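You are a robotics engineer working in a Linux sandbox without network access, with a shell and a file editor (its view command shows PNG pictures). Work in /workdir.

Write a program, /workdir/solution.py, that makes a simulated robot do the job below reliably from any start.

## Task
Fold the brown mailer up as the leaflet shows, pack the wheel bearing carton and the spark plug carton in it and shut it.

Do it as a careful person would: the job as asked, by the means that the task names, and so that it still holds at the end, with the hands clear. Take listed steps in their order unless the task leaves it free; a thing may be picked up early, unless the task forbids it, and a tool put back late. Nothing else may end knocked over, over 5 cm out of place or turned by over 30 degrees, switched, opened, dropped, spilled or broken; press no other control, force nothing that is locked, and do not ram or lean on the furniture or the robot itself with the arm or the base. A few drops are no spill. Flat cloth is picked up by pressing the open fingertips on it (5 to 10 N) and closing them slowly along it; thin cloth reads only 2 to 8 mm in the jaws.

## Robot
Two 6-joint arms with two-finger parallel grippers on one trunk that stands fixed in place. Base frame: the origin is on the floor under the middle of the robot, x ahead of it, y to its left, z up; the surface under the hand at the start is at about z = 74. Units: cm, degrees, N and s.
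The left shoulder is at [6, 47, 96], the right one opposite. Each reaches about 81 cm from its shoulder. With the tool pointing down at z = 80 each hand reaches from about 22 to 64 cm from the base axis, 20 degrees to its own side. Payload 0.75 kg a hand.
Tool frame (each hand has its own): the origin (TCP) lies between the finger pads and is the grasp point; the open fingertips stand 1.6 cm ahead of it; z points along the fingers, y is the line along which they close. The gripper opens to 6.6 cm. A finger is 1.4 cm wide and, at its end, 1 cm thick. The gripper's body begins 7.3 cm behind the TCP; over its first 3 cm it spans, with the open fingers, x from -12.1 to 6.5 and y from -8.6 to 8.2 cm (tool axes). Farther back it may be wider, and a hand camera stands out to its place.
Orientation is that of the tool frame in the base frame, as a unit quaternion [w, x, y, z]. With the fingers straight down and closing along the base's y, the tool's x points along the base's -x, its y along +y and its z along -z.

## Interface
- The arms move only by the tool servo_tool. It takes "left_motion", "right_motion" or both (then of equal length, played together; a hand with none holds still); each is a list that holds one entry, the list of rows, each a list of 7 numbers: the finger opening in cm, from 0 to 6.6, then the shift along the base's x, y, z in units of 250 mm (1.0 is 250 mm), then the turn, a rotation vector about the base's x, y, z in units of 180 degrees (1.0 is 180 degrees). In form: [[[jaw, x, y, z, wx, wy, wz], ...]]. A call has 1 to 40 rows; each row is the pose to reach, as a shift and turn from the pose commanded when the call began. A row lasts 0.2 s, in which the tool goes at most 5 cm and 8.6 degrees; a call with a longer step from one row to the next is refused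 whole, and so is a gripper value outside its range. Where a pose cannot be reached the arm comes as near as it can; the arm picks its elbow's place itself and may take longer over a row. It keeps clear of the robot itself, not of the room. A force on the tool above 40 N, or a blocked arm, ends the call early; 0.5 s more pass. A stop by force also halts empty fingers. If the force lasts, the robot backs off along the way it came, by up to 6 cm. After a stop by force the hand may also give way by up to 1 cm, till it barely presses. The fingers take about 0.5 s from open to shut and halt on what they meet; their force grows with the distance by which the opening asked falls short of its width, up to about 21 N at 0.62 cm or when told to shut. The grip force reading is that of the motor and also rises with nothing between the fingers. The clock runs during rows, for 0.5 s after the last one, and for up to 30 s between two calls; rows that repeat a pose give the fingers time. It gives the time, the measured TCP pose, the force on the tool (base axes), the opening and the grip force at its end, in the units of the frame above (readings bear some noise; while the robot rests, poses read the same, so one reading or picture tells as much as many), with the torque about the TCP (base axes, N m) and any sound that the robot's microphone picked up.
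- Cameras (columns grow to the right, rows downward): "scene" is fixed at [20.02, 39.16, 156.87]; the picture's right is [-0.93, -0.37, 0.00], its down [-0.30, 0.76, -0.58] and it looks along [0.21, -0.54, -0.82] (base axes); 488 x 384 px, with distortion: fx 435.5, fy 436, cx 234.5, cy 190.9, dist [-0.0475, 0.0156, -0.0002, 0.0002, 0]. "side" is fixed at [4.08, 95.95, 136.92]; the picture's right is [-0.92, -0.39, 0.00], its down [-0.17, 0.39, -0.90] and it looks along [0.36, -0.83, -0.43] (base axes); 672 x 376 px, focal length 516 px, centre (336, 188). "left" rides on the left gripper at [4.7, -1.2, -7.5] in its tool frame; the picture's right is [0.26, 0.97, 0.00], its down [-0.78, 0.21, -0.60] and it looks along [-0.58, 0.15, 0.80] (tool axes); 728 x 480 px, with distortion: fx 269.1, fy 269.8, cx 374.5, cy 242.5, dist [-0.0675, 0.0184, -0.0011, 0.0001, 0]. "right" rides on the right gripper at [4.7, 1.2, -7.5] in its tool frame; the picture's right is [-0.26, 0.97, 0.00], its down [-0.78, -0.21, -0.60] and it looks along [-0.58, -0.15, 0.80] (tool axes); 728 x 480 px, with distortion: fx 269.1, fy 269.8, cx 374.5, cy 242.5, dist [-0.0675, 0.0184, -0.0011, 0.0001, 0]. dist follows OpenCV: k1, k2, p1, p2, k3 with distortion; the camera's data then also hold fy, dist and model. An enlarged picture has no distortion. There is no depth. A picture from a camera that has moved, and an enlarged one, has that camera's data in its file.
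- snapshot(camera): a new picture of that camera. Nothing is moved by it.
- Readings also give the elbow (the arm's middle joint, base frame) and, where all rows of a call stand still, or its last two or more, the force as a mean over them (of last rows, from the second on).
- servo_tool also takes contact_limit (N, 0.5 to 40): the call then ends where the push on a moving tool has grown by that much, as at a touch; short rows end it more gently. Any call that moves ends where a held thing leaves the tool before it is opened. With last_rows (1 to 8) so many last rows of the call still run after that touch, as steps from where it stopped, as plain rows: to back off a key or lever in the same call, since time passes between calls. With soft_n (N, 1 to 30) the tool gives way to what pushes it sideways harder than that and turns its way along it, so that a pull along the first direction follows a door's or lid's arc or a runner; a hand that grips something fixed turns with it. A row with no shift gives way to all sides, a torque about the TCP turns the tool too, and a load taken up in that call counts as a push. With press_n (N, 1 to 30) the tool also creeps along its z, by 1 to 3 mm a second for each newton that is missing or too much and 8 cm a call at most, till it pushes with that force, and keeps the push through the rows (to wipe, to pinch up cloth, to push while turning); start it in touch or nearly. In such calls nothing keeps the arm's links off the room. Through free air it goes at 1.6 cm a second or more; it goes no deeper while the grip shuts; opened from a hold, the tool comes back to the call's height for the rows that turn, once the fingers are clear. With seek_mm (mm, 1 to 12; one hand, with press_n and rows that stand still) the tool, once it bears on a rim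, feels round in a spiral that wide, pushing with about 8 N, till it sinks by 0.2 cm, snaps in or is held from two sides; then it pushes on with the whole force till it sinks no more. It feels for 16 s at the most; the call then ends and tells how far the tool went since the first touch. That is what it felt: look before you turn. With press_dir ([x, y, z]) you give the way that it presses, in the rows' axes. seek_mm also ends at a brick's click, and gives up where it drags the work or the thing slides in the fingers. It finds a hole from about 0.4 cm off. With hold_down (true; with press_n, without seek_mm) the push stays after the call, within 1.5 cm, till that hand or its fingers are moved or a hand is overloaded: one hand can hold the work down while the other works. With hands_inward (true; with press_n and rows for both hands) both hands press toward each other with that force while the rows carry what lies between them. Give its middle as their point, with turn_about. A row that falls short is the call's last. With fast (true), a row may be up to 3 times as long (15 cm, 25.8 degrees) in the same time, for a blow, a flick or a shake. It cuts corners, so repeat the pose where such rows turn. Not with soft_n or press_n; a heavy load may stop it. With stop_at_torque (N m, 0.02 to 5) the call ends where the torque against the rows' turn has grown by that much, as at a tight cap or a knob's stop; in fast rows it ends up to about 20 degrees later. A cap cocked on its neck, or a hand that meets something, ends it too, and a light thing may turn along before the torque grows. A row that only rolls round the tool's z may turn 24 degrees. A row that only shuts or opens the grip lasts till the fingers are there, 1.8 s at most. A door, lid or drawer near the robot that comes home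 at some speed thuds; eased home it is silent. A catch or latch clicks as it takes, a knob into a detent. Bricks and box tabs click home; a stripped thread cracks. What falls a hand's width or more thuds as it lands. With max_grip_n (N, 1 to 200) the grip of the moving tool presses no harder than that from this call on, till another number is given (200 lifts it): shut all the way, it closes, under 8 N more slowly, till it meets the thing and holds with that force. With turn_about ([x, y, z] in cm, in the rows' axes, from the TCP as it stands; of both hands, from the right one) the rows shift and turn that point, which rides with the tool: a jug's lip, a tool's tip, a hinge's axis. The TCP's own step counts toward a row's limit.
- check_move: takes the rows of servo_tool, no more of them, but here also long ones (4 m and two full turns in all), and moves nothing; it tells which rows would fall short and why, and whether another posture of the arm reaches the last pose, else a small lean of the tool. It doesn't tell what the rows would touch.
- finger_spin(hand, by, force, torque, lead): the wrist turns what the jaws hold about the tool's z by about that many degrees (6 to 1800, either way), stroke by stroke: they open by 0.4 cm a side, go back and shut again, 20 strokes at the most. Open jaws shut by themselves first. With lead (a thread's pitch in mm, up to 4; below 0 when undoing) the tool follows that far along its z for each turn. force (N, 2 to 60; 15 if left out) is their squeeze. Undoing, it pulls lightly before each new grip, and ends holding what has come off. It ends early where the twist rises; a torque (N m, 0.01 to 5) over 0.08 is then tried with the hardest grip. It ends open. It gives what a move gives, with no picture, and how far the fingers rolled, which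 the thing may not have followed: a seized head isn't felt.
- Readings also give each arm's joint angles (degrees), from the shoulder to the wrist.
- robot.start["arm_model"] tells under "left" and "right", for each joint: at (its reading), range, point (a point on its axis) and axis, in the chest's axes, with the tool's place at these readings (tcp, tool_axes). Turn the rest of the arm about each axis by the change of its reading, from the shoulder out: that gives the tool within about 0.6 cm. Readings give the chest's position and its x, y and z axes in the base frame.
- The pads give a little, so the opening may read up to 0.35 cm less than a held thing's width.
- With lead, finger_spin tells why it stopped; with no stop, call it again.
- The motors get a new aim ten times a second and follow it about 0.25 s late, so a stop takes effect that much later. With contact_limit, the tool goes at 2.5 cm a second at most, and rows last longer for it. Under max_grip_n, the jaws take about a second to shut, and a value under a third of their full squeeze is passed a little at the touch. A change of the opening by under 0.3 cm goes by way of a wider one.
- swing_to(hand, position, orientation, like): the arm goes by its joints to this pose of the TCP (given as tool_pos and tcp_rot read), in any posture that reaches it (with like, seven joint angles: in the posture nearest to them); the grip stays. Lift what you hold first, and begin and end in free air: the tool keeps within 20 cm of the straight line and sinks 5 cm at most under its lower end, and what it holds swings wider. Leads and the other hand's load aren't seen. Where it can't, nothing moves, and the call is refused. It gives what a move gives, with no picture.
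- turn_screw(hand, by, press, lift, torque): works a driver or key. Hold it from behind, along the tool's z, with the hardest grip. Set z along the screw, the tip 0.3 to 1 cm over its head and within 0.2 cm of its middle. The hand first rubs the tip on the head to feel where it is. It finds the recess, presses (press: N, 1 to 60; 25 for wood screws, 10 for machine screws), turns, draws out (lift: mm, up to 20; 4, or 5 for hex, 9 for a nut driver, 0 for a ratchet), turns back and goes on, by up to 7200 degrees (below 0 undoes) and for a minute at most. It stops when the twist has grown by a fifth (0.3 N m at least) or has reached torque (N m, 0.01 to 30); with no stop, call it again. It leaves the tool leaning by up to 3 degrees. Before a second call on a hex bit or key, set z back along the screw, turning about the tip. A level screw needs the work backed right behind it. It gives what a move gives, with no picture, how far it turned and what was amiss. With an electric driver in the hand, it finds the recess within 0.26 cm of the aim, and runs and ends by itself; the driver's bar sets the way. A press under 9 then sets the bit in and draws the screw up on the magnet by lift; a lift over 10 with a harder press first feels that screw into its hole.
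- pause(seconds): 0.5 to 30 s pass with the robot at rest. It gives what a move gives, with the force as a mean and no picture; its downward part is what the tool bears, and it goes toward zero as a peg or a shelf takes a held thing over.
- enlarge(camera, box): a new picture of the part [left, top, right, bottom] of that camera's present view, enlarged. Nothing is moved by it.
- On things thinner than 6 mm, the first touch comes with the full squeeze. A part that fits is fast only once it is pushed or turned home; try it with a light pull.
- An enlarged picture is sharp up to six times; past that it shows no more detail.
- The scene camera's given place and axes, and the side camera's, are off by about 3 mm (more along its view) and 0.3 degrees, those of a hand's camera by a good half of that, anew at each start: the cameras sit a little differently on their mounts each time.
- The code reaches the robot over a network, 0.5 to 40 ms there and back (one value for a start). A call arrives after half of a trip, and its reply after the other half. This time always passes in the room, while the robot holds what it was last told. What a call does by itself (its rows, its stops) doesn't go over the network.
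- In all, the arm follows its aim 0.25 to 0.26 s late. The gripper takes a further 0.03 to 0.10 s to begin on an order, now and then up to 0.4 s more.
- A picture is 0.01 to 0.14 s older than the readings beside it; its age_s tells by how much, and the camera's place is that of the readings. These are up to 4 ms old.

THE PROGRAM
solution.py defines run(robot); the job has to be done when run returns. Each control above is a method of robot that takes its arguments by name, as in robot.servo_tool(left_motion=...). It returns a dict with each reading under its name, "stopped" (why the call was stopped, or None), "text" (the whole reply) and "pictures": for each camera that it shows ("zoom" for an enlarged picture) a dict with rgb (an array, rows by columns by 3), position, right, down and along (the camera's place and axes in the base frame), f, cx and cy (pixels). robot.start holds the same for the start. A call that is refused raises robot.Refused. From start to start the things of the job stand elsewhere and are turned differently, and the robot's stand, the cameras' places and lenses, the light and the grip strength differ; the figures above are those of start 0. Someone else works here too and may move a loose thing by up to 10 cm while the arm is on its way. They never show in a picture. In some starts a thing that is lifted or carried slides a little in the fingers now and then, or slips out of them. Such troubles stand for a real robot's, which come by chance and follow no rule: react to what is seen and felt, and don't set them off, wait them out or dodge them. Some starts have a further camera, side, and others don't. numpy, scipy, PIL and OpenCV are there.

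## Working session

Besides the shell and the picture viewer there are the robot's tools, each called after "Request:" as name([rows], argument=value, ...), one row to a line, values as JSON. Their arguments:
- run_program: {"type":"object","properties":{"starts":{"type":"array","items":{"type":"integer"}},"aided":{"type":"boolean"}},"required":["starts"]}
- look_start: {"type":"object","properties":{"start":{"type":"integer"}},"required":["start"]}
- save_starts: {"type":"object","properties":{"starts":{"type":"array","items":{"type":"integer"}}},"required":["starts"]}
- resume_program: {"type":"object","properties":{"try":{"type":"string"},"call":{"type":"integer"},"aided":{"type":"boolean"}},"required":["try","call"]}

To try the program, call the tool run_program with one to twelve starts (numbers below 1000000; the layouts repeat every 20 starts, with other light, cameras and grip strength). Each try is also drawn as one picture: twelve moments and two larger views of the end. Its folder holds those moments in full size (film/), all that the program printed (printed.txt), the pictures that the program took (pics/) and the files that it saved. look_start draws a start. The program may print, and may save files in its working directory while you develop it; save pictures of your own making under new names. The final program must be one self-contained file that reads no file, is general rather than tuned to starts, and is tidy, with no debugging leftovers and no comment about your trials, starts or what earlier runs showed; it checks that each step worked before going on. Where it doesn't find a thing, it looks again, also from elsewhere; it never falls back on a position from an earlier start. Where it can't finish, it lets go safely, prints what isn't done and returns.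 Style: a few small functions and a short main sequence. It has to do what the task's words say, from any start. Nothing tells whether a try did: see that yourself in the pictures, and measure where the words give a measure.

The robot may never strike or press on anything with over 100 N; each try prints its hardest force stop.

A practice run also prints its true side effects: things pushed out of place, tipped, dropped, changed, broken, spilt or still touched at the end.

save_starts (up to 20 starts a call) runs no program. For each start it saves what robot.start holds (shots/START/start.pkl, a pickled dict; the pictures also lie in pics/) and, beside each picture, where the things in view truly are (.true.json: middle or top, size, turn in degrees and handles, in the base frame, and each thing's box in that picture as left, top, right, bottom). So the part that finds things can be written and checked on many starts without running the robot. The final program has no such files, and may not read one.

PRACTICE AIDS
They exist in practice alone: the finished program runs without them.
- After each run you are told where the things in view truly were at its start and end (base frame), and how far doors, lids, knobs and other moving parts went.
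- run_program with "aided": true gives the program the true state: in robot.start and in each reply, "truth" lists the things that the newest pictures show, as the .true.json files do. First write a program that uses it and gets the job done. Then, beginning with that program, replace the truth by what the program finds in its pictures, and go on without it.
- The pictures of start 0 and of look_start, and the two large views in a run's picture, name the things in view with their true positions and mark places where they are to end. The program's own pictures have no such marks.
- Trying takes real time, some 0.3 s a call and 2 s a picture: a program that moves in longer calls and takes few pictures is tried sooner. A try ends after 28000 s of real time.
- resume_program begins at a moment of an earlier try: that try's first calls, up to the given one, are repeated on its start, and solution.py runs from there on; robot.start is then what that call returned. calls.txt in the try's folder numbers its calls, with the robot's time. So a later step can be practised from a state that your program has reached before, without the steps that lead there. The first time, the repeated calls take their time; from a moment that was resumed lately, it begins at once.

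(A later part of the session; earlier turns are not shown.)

View /workdir/pics/m.png

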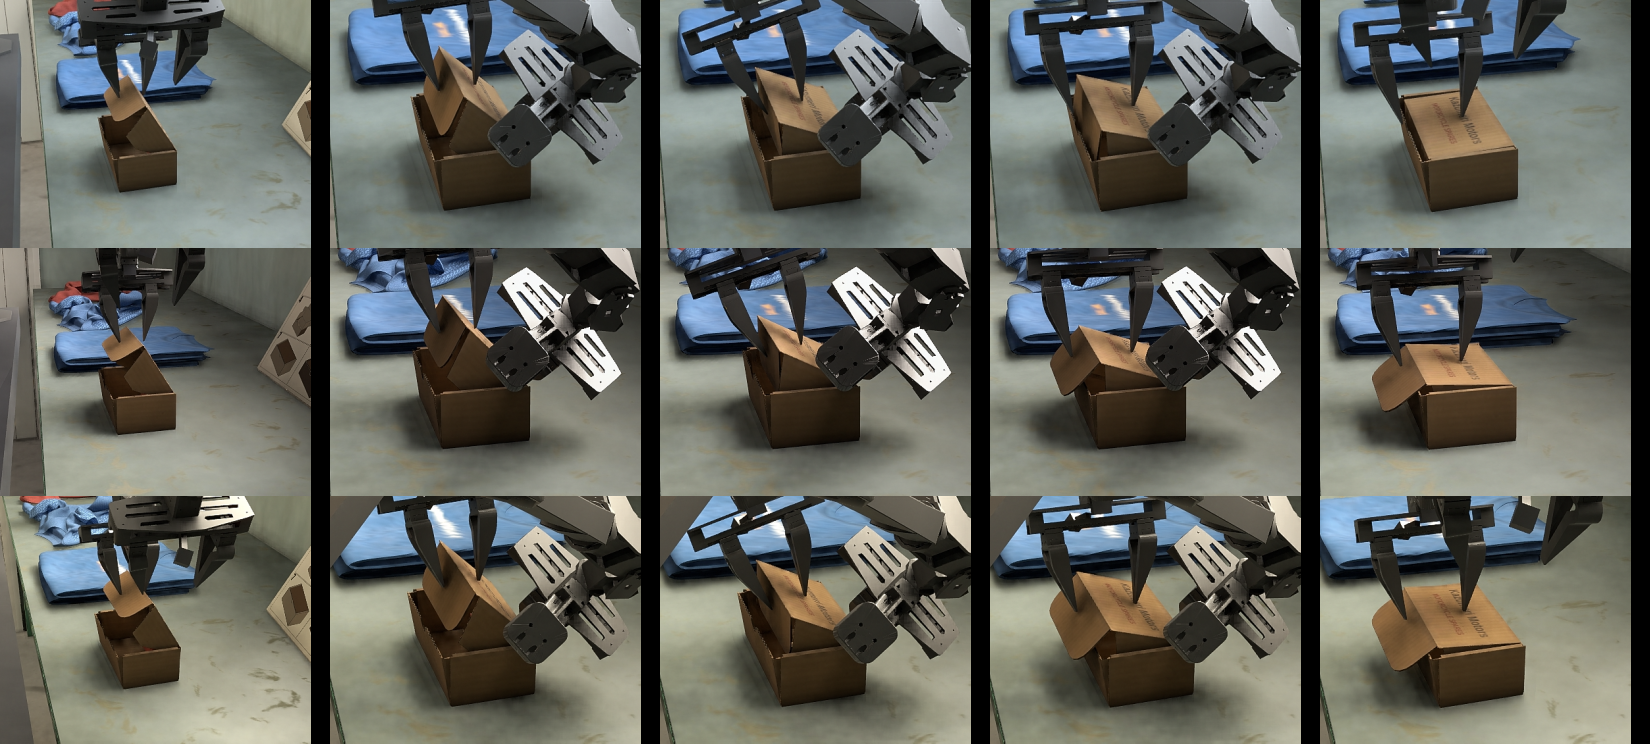

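```bash
cd /workdir && cat > odd.sh <<'EOF'
#!/bin/bash
# odd.sh runprefix : failures, odd replies, vision errors
for d in /workdir/runs/$1*; do echo "## $(basename $d)"; grep -v '^ *$' $d/printed.txt | awk '/^=====/{s=$2; next} /heard: click/{next} /^[A-Za-z]|TEXT|!|None/{print s":"$0}' | grep -v "^17:.*$2" | sed -E 's/ +/ /g; s/\[[lr][^]]*\]//; s/\[\]//' | cut -c1-${W-150} | head -${N-12}; done
EOF
chmod +x odd.sh; N=9 ./odd.sh 049 ''
```

```text
## 049_start20
5: look a90 t327  Rwin=36 !back=10
5:raise_back : the back crease stands at -0 degrees
5: look a89 t339  Ltop=9 x=36.2 !front=79
5: look a85 t345  !front=79 !back=10
5: look a80 t382  back=135 lid=6 Ltop=3 Rwin=-11 y=-2.0 !front=79
9: TEXT t674 ['stopped in row 3 (left hand): the held thing left the tool; the commanded pose is now the measured one']
9: look a82 t687  front=98 back=88 x=38.1 !front=86
10: look a74 t710  !front=86
11: TEXT t792 ['stopped in row 3 (right hand): the held thing left the tool; the commanded pose is now the measured one']
## 049_start21
9: look a81 t693  front=98 Ltop=90 Linn=90 !front=86
10: look a83 t706  !front=86
10: look a77 t716  !front=86
## 049_start22
9: TEXT t633 ['stopped in row 3 (left hand): the held thing left the tool; the commanded pose is now the measured one']
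9: look a88 t646  front=98 x=38.1 !front=86
10: look a73 t670  !front=86
12: carton wheel None [54.0, -27.0, 74.8]
14: look a81 t874  front=97 y=-3.9 !front=84
14: look a85 t906  tuck=46 !front=83
15: look a70 t944  front=97 back=84 Lwin=96 x=36.9 e-1.1,0.0,-0 !front=82
16: look a79 t958  back=88 x=37.8 !front=82
## 049_start23
5:raise_back : the back crease stands at 74 degrees
5: TEXT t376 ["left hand out of reach, approached as far as the arm can: row 3 (row 3: the arm would meet the robot's body; short by 0.5 cm and 1.0 de
5: TEXT t377 ["left hand out of reach, approached as far as the arm can: row 2 (row 2: the arm would meet the robot's body; short by 0.5 cm and 0.0 de
5: TEXT t378 ["left hand out of reach, approached as far as the arm can: row 2 (row 2: the arm would meet the robot's body; short by 1.6 cm and 0.0 de
5: TEXT t393 ["left hand out of reach, approached as far as the arm can: row 1 (row 1: the arm would meet the robot's body; short by 0.7 cm and 1.0 de
5: TEXT t402 ["right hand out of reach, approached as far as the arm can: row 3 (row 3: the arm would meet the robot's body; short by 0.9 cm and 6.0 d
5: look a95 t402  back=104 lid=6 Rwin=-9 y=-1.3 yaw=-104 !Rwin=-0
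5:raise_back : the back crease stands at 104 degrees
5: TEXT t404 ["right hand out of reach, approached as far as the arm can: row 1 (row 1: the arm would meet the robot's body; short by 1.0 cm and 7.0 d
## 049_start24
6: look a94 t556  Rfe=90 Rbe=90 x=38.2 !Rbe=82
7: look a92 t579  !Rbe=82
7: look a91 t587  y=-3.9 !Rbe=82
7: look a90 t646  back=83 lid=-4 tuck=4 Lfe=90 Lbe=90 !Rbe=82
8: look a89 t682  Lout=45 !Rbe=82
9: look a88 t734  front=99 Rbe=90 !front=86 !Rbe=82
10: look a96 t747  front=86 !Rbe=82
10: look a94 t767  y=0.8 !Rbe=82
## 049_start25
1: carton wheel None [26.5, -16.6, 74.8]
5: look a81 t324  back=128 lid=16 Rwin=-9 x=36.0 y=-1.0 yaw=-89 !lid=6
10: look a86 t663  front=94 y=0.8 yaw=-89 !front=87
10: look a88 t699  Rout=46 !front=87
12:pack ['wheel bearing carton']: the carton is not in the fingers
## 049_start26
4:raise_front : the right wing crease stands at 2 degrees
4: TEXT t415 ["right hand out of reach, approached as far as the arm can: row 5 (row 5: the arm would meet the robot's body; short by 0.4 cm and 0.0 d
9: TEXT t795 ['stopped in row 3 (left hand): the held thing left the tool; the commanded pose is now the measured one']
9: look a79 t808  front=98 back=88 Ltop=90 Linn=90 !front=87
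10: look a73 t832  !front=87
10: look a82 t839  y=0.8 !front=87
10: look a86 t875  Rout=47 !front=87
11: TEXT t911 ['stopped in row 3 (right hand): the held thing left the tool; the commanded pose is now the measured one']
11: look a92 t931  front=95 back=83 Ltop=90 Linn=90 y=1.1 !front=86
## 049_start27
6: look a96 t463  Rfe=88 Rbe=90 y=2.2 !Rfe=78 !Rbe=36
7: look a95 t476  !Rfe=78
7: look a93 t487  !Rfe=78 !Rbe=36
7: look a91 t496  y=-3.8 !Rfe=78 !Rbe=36
7: look a91 t556  back=82 Lfe=90 Lbe=90 !Rfe=78 !Rbe=36
8: look a87 t592  Lout=46 !Rfe=78 !Rbe=36
9: TEXT t630 ['stopped in row 3 (left hand): the held thing left the tool; the commanded pose is now the measured one']
9: look a89 t643  back=85 lid=7 tuck=-5 Rfe=88 Rbe=90 y=-3.9 !Rfe=78 !Rbe=36
10: look a96 t656  x=37.7 y=-3.6 !Rfe=78 !Rbe=36
## 049_start28
4: look a90 t175  Rwin=16 x=36.4 y=-0.8 !Rwin=1
9: look a92 t642  front=97 x=37.9 !front=86
10: look a89 t674  front=94 x=37.6 y=0.9 !front=87
10: look a92 t709  Rout=47 !front=87
11: TEXT t745 ['stopped in row 40 (right hand): the held thing left the tool; the commanded pose is now the measured one']
11: TEXT t746 ['stopped in row 3 (right hand): the held thing left the tool; the commanded pose is now the measured one']
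11: look a94 t767  front=95 back=81 x=38.3 !front=87
12: carton wheel None [54.4, -27.0, 74.8]
12: look a84 t806  !front=87
## 049_start30
1: carton wheel None [51.7, -25.5, 74.8]
1: carton wheel None [51.7, -25.5, 74.8]
1: TEXT t91 ['stopped in row 6 (right hand): the held thing left the tool; the commanded pose is now the measured one']
1:set_aside ['wheel bearing carton']: stopped in row 6 (right hand): the held thing left the tool; the commanded pose is now the measured one
1: carton wheel None [51.9, -25.6, 74.8]
1: carton wheel None [51.9, -25.6, 74.8]
1: TEXT t125 ['stopped in row 6 (right hand): the held thing left the tool; the commanded pose is now the measured one']
1:set_aside ['wheel bearing carton']: stopped in row 6 (right hand): the held thing left the tool; the commanded pose is now the measured one
1: carton wheel None [52.2, -25.5, 74.8]
## 049_start31
9: look a92 t704  front=98 Lout=83 Rbe=89 x=38.1 !front=87
10: look a87 t718  Lout=90 x=37.8 y=-4.2 !front=87
10: look a76 t728  !front=87
12: carton wheel None [54.5, -27.1, 74.8]
16: look a88 t1070  front=98 Rwin=91 x=37.9 !front=82
## 049_start32
5:raise_back : the back crease stands at 71 degrees
5: TEXT t393 ["left hand out of reach, approached as far as the arm can: row 3 (row 3: the arm would meet the robot's body; short by 0.7 cm and 0.0 de
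5: TEXT t394 ["left hand out of reach, approached as far as the arm can: row 2 (row 2: the arm would meet the robot's body; short by 1.3 cm and 0.0 de
5: TEXT t395 ["left hand out of reach, approached as far as the arm can: row 2 (row 2: the arm would meet the robot's body; short by 2.2 cm and 1.0 de
5: TEXT t408 ["left hand out of reach, approached as far as the arm can: row 1 (row 1: the arm would meet the robot's body; short by 1.6 cm and 0.0 de
5: TEXT t416 ["right hand out of reach, approached as far as the arm can: row 4 (row 4: the arm would meet the robot's body; short by 0.3 cm and 2.0 d
5: look a81 t416  back=145 lid=7 Rwin=-11 yaw=-84 !Rwin=-1 !back=113
5: TEXT t428 ["right hand out of reach, approached as far as the arm can: row 1 (row 1: the arm would meet the robot's body; short by 1.2 cm and 8.0 d
5: TEXT t459 ["right hand out of reach, approached as far as the arm can: row 1 (row 1: the arm would meet the robot's body; short by 1.7 cm and 6.0 d
```

```bash
cd /workdir; ls; wc -l src/*.py dev2/*.py; cat mk.sh; cat src/a_geometry.py
```

```text
__pycache__
d.sh
dev
dev2
dry.py
ed.py
geo.py
lib.py
logs.py
mk.sh
mont.py
odd.sh
p.sh
pics
plot.py
pr.sh
q.sh
r.sh
rect.py
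runs
shots
solution.py
src
start0
t.py
top.py
top2.py
  199 src/a_geometry.py
  304 src/b_vision.py
  189 src/c_motion.py
   59 src/d_things.py
  614 src/e_steps.py
   49 src/f_main.py
    1 dev2/aided.py
   13 dev2/crops.py
    8 dev2/ct.py
   58 dev2/dry.py
  107 dev2/hooks.py
    1 dev2/stop.py
   20 dev2/vt.py
   32 dev2/x_hook.py
 1654 total
#!/bin/bash
# [X="aided extra"] mk.sh [run mark]
cd /workdir; (cat src/*.py dev2/hooks.py; for f in ${X-aided}; do cat dev2/$f.py; done
if [ -n "$1" ]; then echo "D.RESUME='$(base64 -w0 $(ls -d runs/$1*)/mark$2.pkl)'"; python3 -c "
import pickle,sys;print('call',pickle.load(open('$(ls -d runs/$1*)/mark$2.pkl','rb'))['calls'],file=sys.stderr)"; fi) > solution.py; python3 -m py_compile solution.py
"""Fold the brown mailer, pack the two cartons in it and shut it.

Lengths are in cm and angles in degrees. A pose is (point, rotation matrix) of the middle between
the fingertips. Mailer coordinates: u to its right, v toward the lid, z up, from the middle of its base.
"""
import re
from collections import namedtuple
from contextlib import suppress
from functools import partial
from itertools import product

import cv2
import numpy as np
from scipy.spatial.transform import Rotation

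A = np.array
UP = A([0, 0, 1.0])
TABLE = 74.0
TIP = 1.6
SIDE = {'left': 1, 'right': -1}
HAND = {-1: 'left', 1: 'right'}
FLANGE = A([[0, 0, 1.0], [0, 1, 0], [-1, 0, 0]])


class Failed(Exception):
    """A step that could not be done."""


def norm(v):
    return np.linalg.norm(v, axis=-1)


def unit(v):
    return A(v, float) / norm(v)


def cs(angle):
    return np.cos(np.radians(angle)), np.sin(np.radians(angle))


def wrap(angle, period=360):
    return (angle + period / 2) % period - period / 2


def rot(vector):
    """Rotation matrix of a rotation vector."""
    return cv2.Rodrigues(np.radians(A(vector, float)))[0]


def rotvec(R):
    return Rotation.from_matrix(R).as_rotvec(degrees=True)


def rx(angle):
    return rot([angle, 0, 0])


def ry(angle):
    return rot([0, angle, 0])


def rz(angle):
    return rot([0, 0, angle])


def frame(z, x):
    """Tool axes with the fingers along z and the camera side toward x."""
    z = unit(z)
    x = unit(A(x, float) - z * np.dot(x, z))
    return np.c_[x, np.cross(z, x), z]


def hom(p, R):
    T = np.eye(4)
    T[:3, :3], T[:3, 3] = R, p
    return T


def apply(T, points):
    return A(points, float) @ T[:3, :3].T + T[:3, 3]


def shoulder(hand):
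    return A([6, 47.0 * SIDE[hand], 96])


def chain(hand, q):
    """Shoulder, elbow, wrist, joint axes and tool axes at joint angles q."""
    s = SIDE[hand]
    R1 = rz(-s * q[0])
    R3 = R1 @ ry(q[1] + q[2] - 90)
    R4 = R3 @ rx(-s * q[3])
    R = R4 @ ry(q[4]) @ rx(-s * q[5]) @ FLANGE
    elbow = shoulder(hand) + R1 @ ry(q[1]) @ [6, 0, 30]
    axes = A([-s * UP, R1[:, 1], R1[:, 1], -s * R3[:, 0], R4[:, 1], -s * R[:, 2]])
    return shoulder(hand), elbow, elbow + 30 * R3[:, 0], axes, R


def forward(hand, q):
    _, _, wrist, _, R = chain(hand, q)
    return wrist + (20 + TIP) * R[:, 2], R


def stretch(hand, p, R):
    """Vector from the shoulder to the wrist."""
    return p - (20 + TIP) * R[:, 2] - shoulder(hand)


def inverse(hand, p, R):
    s, d, upper = SIDE[hand], stretch(hand, p, R), np.hypot(6, 30)
    span, heading = norm(d), np.degrees(np.arctan2(d[1], d[0]))
    cosines = [(span ** 2 + 36) / (2 * upper * span), (span ** 2 - upper ** 2 - 900) / (60 * upper)]
    lift, bend = np.degrees(np.arccos(np.clip(cosines, -1, 1)))
    q1, q2 = 78.69 - np.degrees(np.arcsin(d[2] / span)) - lift, bend + 11.31
    M = (rz(heading) @ ry(q1 + q2 - 90)).T @ R @ FLANGE.T
    wrist = [-s * np.arctan2(M[1, 0], -M[2, 0]), np.arccos(np.clip(M[0, 0], -1, 1)), -s * np.arctan2(M[0, 1], M[0, 2])]
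    return np.r_[-s * heading, q1, q2, np.degrees(wrist)]


def strain(hand, p, R):
    """Near zero for a pose that the arm reaches with ease, and with the gripper clear of the robot's stand."""
    q, corners = inverse(hand, p, R), A([corner for box in hand_boxes(0)[:3] for corner in product(*box)]) @ R.T + p
    excess = [norm(stretch(hand, p, R)) - 57.5, (abs(q[5]) - 140) / 10, (abs(q[3]) - 100) / 10, (q[4] - 115) / 3,
              (25 - q[4]) / 5, 3 * np.minimum(19.5 - corners[:, 0], 85 - corners[:, 2]).max()]
    return np.maximum(excess, 0).sum() + abs(q[5]) / 500


def natural(hand, p, lean=0):
    """Tool axes with an unrolled wrist and the fingers leaning away from the shoulder."""
    out = unit((p - shoulder(hand)) * [1, 1, 0])
    return rot(np.cross(out, UP) * lean) @ frame(-UP, -out)


def hand_boxes(jaw):
    """The gripper as boxes in tool axes: camera, body, fingers."""
    boxes = [((2.3, 6.5), (-2.6, 2.6), (-11.5, -8.7)), ((-2.3, 2.3), (-8, 8), (-11.3, -8.8)),
             ((-12.1, -7), (-2.3, 2.3), (-15, -10.8)), ((-7, 2.3), (-3, 3), (-15, -12)), ((-4, 4), (-4, 4), (-25, -12))]
    for s, (z0, z1, x, y) in product((-1, 1), ((-1.5, 0, .7, 1), (-3.2, -1.5, 1.3, 1.6), (-5, -3.2, 2, 2.4), (-8.8, -5, 2.8, 2.8))):
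        boxes.append(((-x, x), sorted((s * jaw / 2, s * (jaw / 2 + y))), (z0, z1)))
    return A(boxes)


# The mailer's panels: parent, a point of the crease, the crease's axis and the outline in the flat blank.
THICK = 0.16


def mirrored(half):
    return half + [(-u, v) for u, v in half[::-1]]


def blank_panels():
    panels = {
        'base': (None, (0, 0), (1, 0), mirrored([(8.58, -4.6), (8.58, 4.6)])),
        'front': ('base', (0, -4.6), (-1, 0), mirrored([(.01, -9.4), (.6, -9.6), (.95, -10), (1.08, -10.45), (8.34, -10.45), (8.34, -4.6)])),
        'back': ('base', (0, 4.6), (1, 0), mirrored([(8.34, 4.6), (8.34, 10.5)])),
        'lid': ('back', (0, 10.5), (1, 0), mirrored([(7.77, 10.5), (7.77, 19.45)])),
        'tuck': ('lid', (0, 19.45), (1, 0), mirrored([(7.36, 19.45), (7.36, 22.6), (7.18, 23.5), (6.7, 24.2), (6, 24.65), (5.2, 24.8)]))}
    for s, side in HAND.items():
        for name, parent, u, outline in (
                ('outer', 'base', 8.58, [(8.58, -4.65), (14.47, -4.65), (14.47, 4.65), (8.58, 4.65)]),
                ('top', side + ' outer', 14.47, [(14.47, -4.38), (14.96, -4.36), (14.96, 4.36), (14.47, 4.38)]),
                ('inner', side + ' top', 14.96, [(14.96, -4.36), (20.62, -4.08), (20.62, 4.08), (14.96, 4.36)]),
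                ('front ear', 'front', 8.34, [(8.34, -10.3), (10, -10.22), (12.47, -8.75), (12.47, -5.2), (12.05, -4.8), (8.34, -4.8)]),
                ('back ear', 'back', 8.34, [(8.34, 4.8), (12.05, 4.8), (12.47, 5.2), (12.47, 8.75), (10, 10.22), (8.34, 10.3)]),
                ('wing', 'lid', 7.77, [(7.77, 10.7), (8.6, 10.85), (9.5, 11.2), (10.3, 11.7), (11.2, 12.4), (12, 13.3),
                                       (12.82, 14.45), (12.82, 17.15), (7.77, 18.95)])):
            panels[f'{side} {name}'] = (parent, (s * u, 0), (0, -s), [(s * a, b) for a, b in outline][::s])
    return panels


PANELS = blank_panels()
CREASES = list(PANELS)[1:]


def place(state):
    """Each panel's transform from blank to base coordinates; state holds x, y, yaw and the creases' angles."""
    T = {'base': hom([state['x'], state['y'], TABLE + THICK / 2], rz(state['yaw']))}
    for name in CREASES:
        parent, at, axis, _ = PANELS[name]
        R, at = rot(A([*axis, 0]) * state.get(name, 0)), A([*at, 0])
        T[name] = T[parent] @ hom(at - R @ at, R)
    return T


def edge_points(name, spacing):
    """Points along a panel's outline, each with the outline's direction."""
    corners = A([(u, v, 0) for u, v in PANELS[name][3]])
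    return [(a + (b - a) * t, unit(b - a)) for a, b in zip(corners, np.roll(corners, -1, 0))
            for t in np.linspace(0, 1, int(norm(b - a) / spacing) + 1, endpoint=False)]


EDGE_PANEL, EDGE, ALONG = map(A, zip(*[(i, *e) for i, name in enumerate(PANELS) for e in edge_points(name, .5)]))
RIM_PANEL, RIM, _ = map(A, zip(*[(i, *e) for i, name in enumerate(PANELS) for e in edge_points(name, 3)]))


def in_room(state, points, panel=EDGE_PANEL):
    """Blank points, each on its panel, in base coordinates."""
    T = A(list(place(state).values()))[panel]
    return np.einsum('nij,nj->ni', T[:, :3, :3], points) + T[:, :3, 3]
```

```bash
cd /workdir; cat src/c_motion.py src/d_things.py
```

```text
# Moving

def subdivide(paths, step, turn):
    """Paths of (point, axes, jaw), cut alike into rows no longer than step and turn."""
    rows = [[] for _ in paths]
    for legs in zip(*(zip(path, path[1:]) for path in paths)):
        moves = [(b[0] - a[0], rotvec(b[1] @ a[1].T)) for a, b in legs]
        n = int(max(max(norm(shift) / step, norm(spin) / turn) for shift, spin in moves)) + 1
        for row, (a, b), (shift, spin) in zip(rows, legs, moves):
            row += [(a[0] + t * shift, rot(t * spin) @ a[1], b[2]) for t in np.arange(1, n + 1) / n]
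    return rows


def bulge(R, direction=UP):
    """How far the shut fingertips stand out from their middle in a direction."""
    return .6 * abs(direction @ R[:, 0]) + .9 * abs(direction @ R[:, 1])


class Arm:
    """One arm. It makes up for its joints' errors, sag and friction, so that the fingertips go where they are told."""

    def __init__(self, cell, hand):
        self.cell, self.hand, self.slack, self.height = cell, hand, np.zeros(6), 0
        self.aside, self.load = A([35, 21 * SIDE[hand], TABLE + 22]), None
        self.command, self.jaw = reading(cell.reply, hand), np.clip(cell.reply[hand + '_opening'], 0, 6.6)
        self.read(1)
        self.reset()

    def reset(self):
        self.goal, self.aim = self.pose(), self.joints

    def pose(self):
        p, R = forward(self.hand, self.joints + self.cell.cal[self.hand])
        return p + self.height * UP, R

    def friction(self, q):
        """Per joint, how far friction and weight keep it from its command."""
        out = norm((chain(self.hand, q)[2] - shoulder(self.hand))[:2])
        return A([.2, .34 + .019 * out, .42, .18, .3, .22]), A([0, .06 + .0305 * out, .27, 0, 0, 0])

    def command_for(self, q, slack):
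        play, sag = self.friction(q)
        return forward(self.hand, q + play * slack - sag)

    def read(self, trust):
        """Take in the last reply; the motors' torques tell where the command lies."""
        reply, hand = self.cell.reply, self.hand
        self.joints, self.opening = inverse(hand, *reading(reply, hand)), reply[hand + '_opening']
        base, elbow, wrist, axes, _ = chain(hand, self.joints)
        levers = (wrist - A([base, base, elbow, wrist, wrist, wrist])) / 100
        torque = ((np.cross(levers, reply[hand + '_force']) + reply[hand + '_torque']) * axes).sum(1)
        slack = self.slack.copy()
        slack[[1, 2, 4]] = (A([.8, .1, 0]) - torque[[1, 2, 4]]) / [2 * self.friction(self.joints)[0][1], 1.3, .29]
        (p, R), (p0, R0) = self.command_for(self.joints, slack), self.command
        self.command = p0 + trust * (p - p0), rot(trust * rotvec(R @ R0.T)) @ R0

    def complete(self, poses, length):
        """The path from the present goal on; what a pose leaves out stays as it is."""
        path = [(*self.goal, self.jaw)]
        for pose in poses:
            pose = pose if isinstance(pose, tuple) else (pose,)
            path.append(tuple(old if new is None else new for old, new in zip(path[-1], (*pose, None, None))))
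        return path + path[-1:] * (length + 1 - len(path))

    def commands(self, plan, fine):
        """The commands that lead along a plan; a fine move first takes up the joints' friction."""
        commands = []
        for p, R, jaw in plan:
            q = inverse(self.hand, p - self.height * UP, R) - self.cell.cal[self.hand]
            slack = np.clip(self.slack + (q - self.aim) / .05, -1, 1)
            if fine and not commands:
                commands.append((*self.command_for(self.aim, .85 * slack + .15 * self.slack), jaw))
            commands.append((*self.command_for(q, slack), jaw))
            self.slack, self.aim = slack, q
        return commands

    def row(self, p, R, jaw):
        p0, R0 = self.command
        shift = p - p0 - TIP * (R - R0)[:, 2]
        return [float(np.clip(jaw, 0, 6.6)), *(shift / 25).tolist(), *(rotvec(R @ R0.T) / 180).tolist()]

    def go(self, *poses, **options):
        self.cell.move({self: poses}, **options)

    def work(self, *poses, step=.5, **options):
        """Move slowly, in touch with something."""
        self.go(*poses, step=step, touching=True, **options)

    def grip(self, jaw):
        self.work((None, None, jaw), (None, None, jaw))

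    def reach(self, *pose, step=1):
        """Go to a pose close by, and correct until the fingertips are there."""
        self.go(pose, step=step)
        for _ in range(3):
            if norm(self.goal[0] - self.pose()[0]) > .1:
                self.go(self.goal)

    def travel(self, p, R, jaw, over=0):
        """Go to a pose through free air, at least over cm above the table, turning the way the joints turn."""
        (start, R0), floor = self.goal, TABLE + over
        start, end = (np.r_[point[:2], max(point[2], floor)] for point in (start, p))
        q0, q1 = inverse(self.hand, start, R0), inverse(self.hand, end, R)
        parts = np.linspace(0, 1, int(abs(q1 - q0).max() / 25) + 2)[1:]
        way = [(start + t * (end - start), forward(self.hand, q0 + t * (q1 - q0))[1], jaw) for t in parts]
        self.go(start, *way, (p, R), step=3.5, turn=8)

    def touch(self, p, depth):
        """From 3 cm above, press on a point of the table or the card."""
        for height in (1.6, .7):
            self.go(p + height * UP, step=.7)
        self.work(p - depth * UP, step=.4)

    def withdraw(self, length, jaw=3):
        """Open, and back off along the fingers."""
        p, R = self.goal
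        self.go((p, R, jaw), (p, R, jaw), p - length * R[:, 2])

    def turn_aside(self, R, jaw):
        """Take on other axes at the waiting place, where the hand has room to turn."""
        if norm(self.goal[0] - self.aside) > .1:
            self.travel(self.aside, self.goal[1], self.jaw, 10)
        if norm(rotvec(R @ self.goal[1].T)) > 1:
            self.travel(self.aside, R, jaw)

    def watch(self):
        """Wait at the side, with the camera on the mailer."""
        self.turn_aside(rx(-24 * SIDE[self.hand]) @ frame(-UP, [0, SIDE[self.hand], 0]), 6.6)


class Cell:
    """The robot's arms and cameras."""

    def __init__(self, robot):
        self.robot, self.reply, self.cal, self.clicks = robot, robot.start, new_calibration(), 0
        self.fixed = {name: picture for name, picture in robot.start['pictures'].items() if name not in SIDE}
        self.left, self.right = Arm(self, 'left'), Arm(self, 'right')
        self.arm = {-1: self.left, 1: self.right}

    def call(self, control, **arguments):
        try:
            self.reply = {**self.reply, **getattr(self.robot, control)(**arguments)}
        except self.robot.Refused as refusal:
            raise Failed(f'{control} was refused: {refusal}')
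        self.clicks += any(line.startswith('heard') and 'click' in line for line in self.reply['text'].splitlines())
        return self.reply

    def move(self, paths, step=2, turn=6.5, touching=False, **options):
        """Play the arms' paths together. Card that slips between touching fingers does not end the move."""
        length = max(map(len, paths.values()))
        plans = subdivide([arm.complete(poses, length) for arm, poses in paths.items()], step, turn)
        pending = [arm.commands(plan, step < 1) for arm, plan in zip(paths, plans)]
        while pending[0]:
            pending = subdivide([[(*arm.command, arm.jaw), *rest] for arm, rest in zip(paths, pending)], 4.7, 8.4)
            motions = {arm.hand + '_motion': [[arm.row(*pose) for pose in rest[:40]]] for arm, rest in zip(paths, pending)}
            reply = self.call('servo_tool', **motions, **options)
            slip = touching and re.search(r'row (\d+).*held thing left', reply['stopped'] or '')
            done = int(slip[1]) if slip else 40
            lost = bool(reply['stopped']) or 'short by' in reply['text']
            for arm, rest, plan in zip(paths, pending, plans):
                arm.command, arm.jaw, arm.goal = rest[:done][-1][:2], rest[:done][-1][2], plan[-1][:2]
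                arm.slack = arm.slack * (not lost)
                arm.read(1 if lost else 0 if touching else .5)
                if reply['stopped'] and not slip:
                    arm.reset()
                elif lost or not touching:
                    arm.aim = arm.joints
            if reply['stopped'] and not slip:
                raise Failed(reply['stopped'])
            pending = [rest[done:] for rest in pending]

    def wait(self, seconds):
        self.call('pause', seconds=seconds)

    def view(self, camera, point=None, radius=25):
        """A new picture; that of a fixed camera is enlarged round a point, if one is given."""
        if camera in SIDE or point is None:
            return View(camera, self.call('snapshot', camera=camera)['pictures'][camera], self.reply, self.cal)
        whole = View(camera, self.fixed[camera], self.reply, self.cal)
        size = A(whole.rgb.shape[1::-1])
        half = size / 2 * min(1, 2 * radius / whole.pixel_size(point) / size[1])
        middle = np.clip(whole.project(point), half, size - half)
        box = np.r_[middle - half, middle + half].astype(int).tolist()
        return View(camera, self.call('enlarge', camera=camera, box=box)['pictures']['zoom'], self.reply, self.cal)

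    def views(self, point=None, radius=25, hands=SIDE):
        return [self.view(camera, point, radius) for camera in (*self.fixed, *hands)]


# The things

HOME, HEADING = A([35.2, 0, TABLE]), -90
CARTONS = {'wheel bearing carton': ((4.3, 4.3, 1.6), blueness), 'spark plug carton': ((8.8, 2.2, 2.0), redness)}


class Mailer:
    """Where the mailer is and how far its creases are bent."""

    def __init__(self, cell):
        self.cell, self.state, self.holder = cell, {}, 0

    def __getitem__(self, key):
        return self.state[key]

    def way(self, *direction):
        return rz(self['yaw']) @ unit(direction)

    def at(self, u, v, z=0):
        return A([self['x'], self['y'], TABLE]) + rz(self['yaw']) @ [u, v, z]

    def panel(self, name, angles={}, **more):
        return place({**self.state, **angles, **more})[name]

    def holds(self, carton):
        return carton is not None and (abs((carton.middle - self.at(0, 0)) @ rz(self['yaw'])) < [8, 4.6, 1]).all()

    def look(self, angles={}, **more):
        """Measure the state anew, given what is expected to have changed; returns how far the mailer had moved."""
        self.state.update(angles, **more)
        hands, flat = [hand for s, hand in HAND.items() if s != self.holder], self['back'] < 30
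        before = A([self.at(-9, 0), self.at(9, 0)])
        self.measure(self.cell.views(self.at(0, 3.5, 0 if flat else 7), 27 if flat else 21, hands), {**angles, **more})
        return norm(A([self.at(-9, 0), self.at(9, 0)]) - before).max()

    def look_around(self):
        """Measure the whole state anew, from several places if need be; both hands must be free."""
        views = []
        for shift in ([0, 0, 0], [9, 0, 2], [-7, 0, 2]):
            for arm in self.cell.arm.values():
                arm.go(arm.aside + shift, step=3)
            views += self.cell.views()
            with suppress(Failed):
                return self.measure(views, CREASES)
            if self['back'] < 30:
                self.state.update({key: value for key, value in find_blank(views)[0].items() if key not in CREASES})
        self.measure(views, CREASES)

    def measure(self, views, changed):
        state, agreement = measure(views, self.state, self.cell.cal, changed)
        if agreement < .55:
            raise Failed('the mailer is not seen well enough')
        self.state = state

    def require(self, name, low, high=180):
        if not low <= self[name] <= high:
            raise Failed(f'the {name} crease stands at {self[name]:.0f} degrees')
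```

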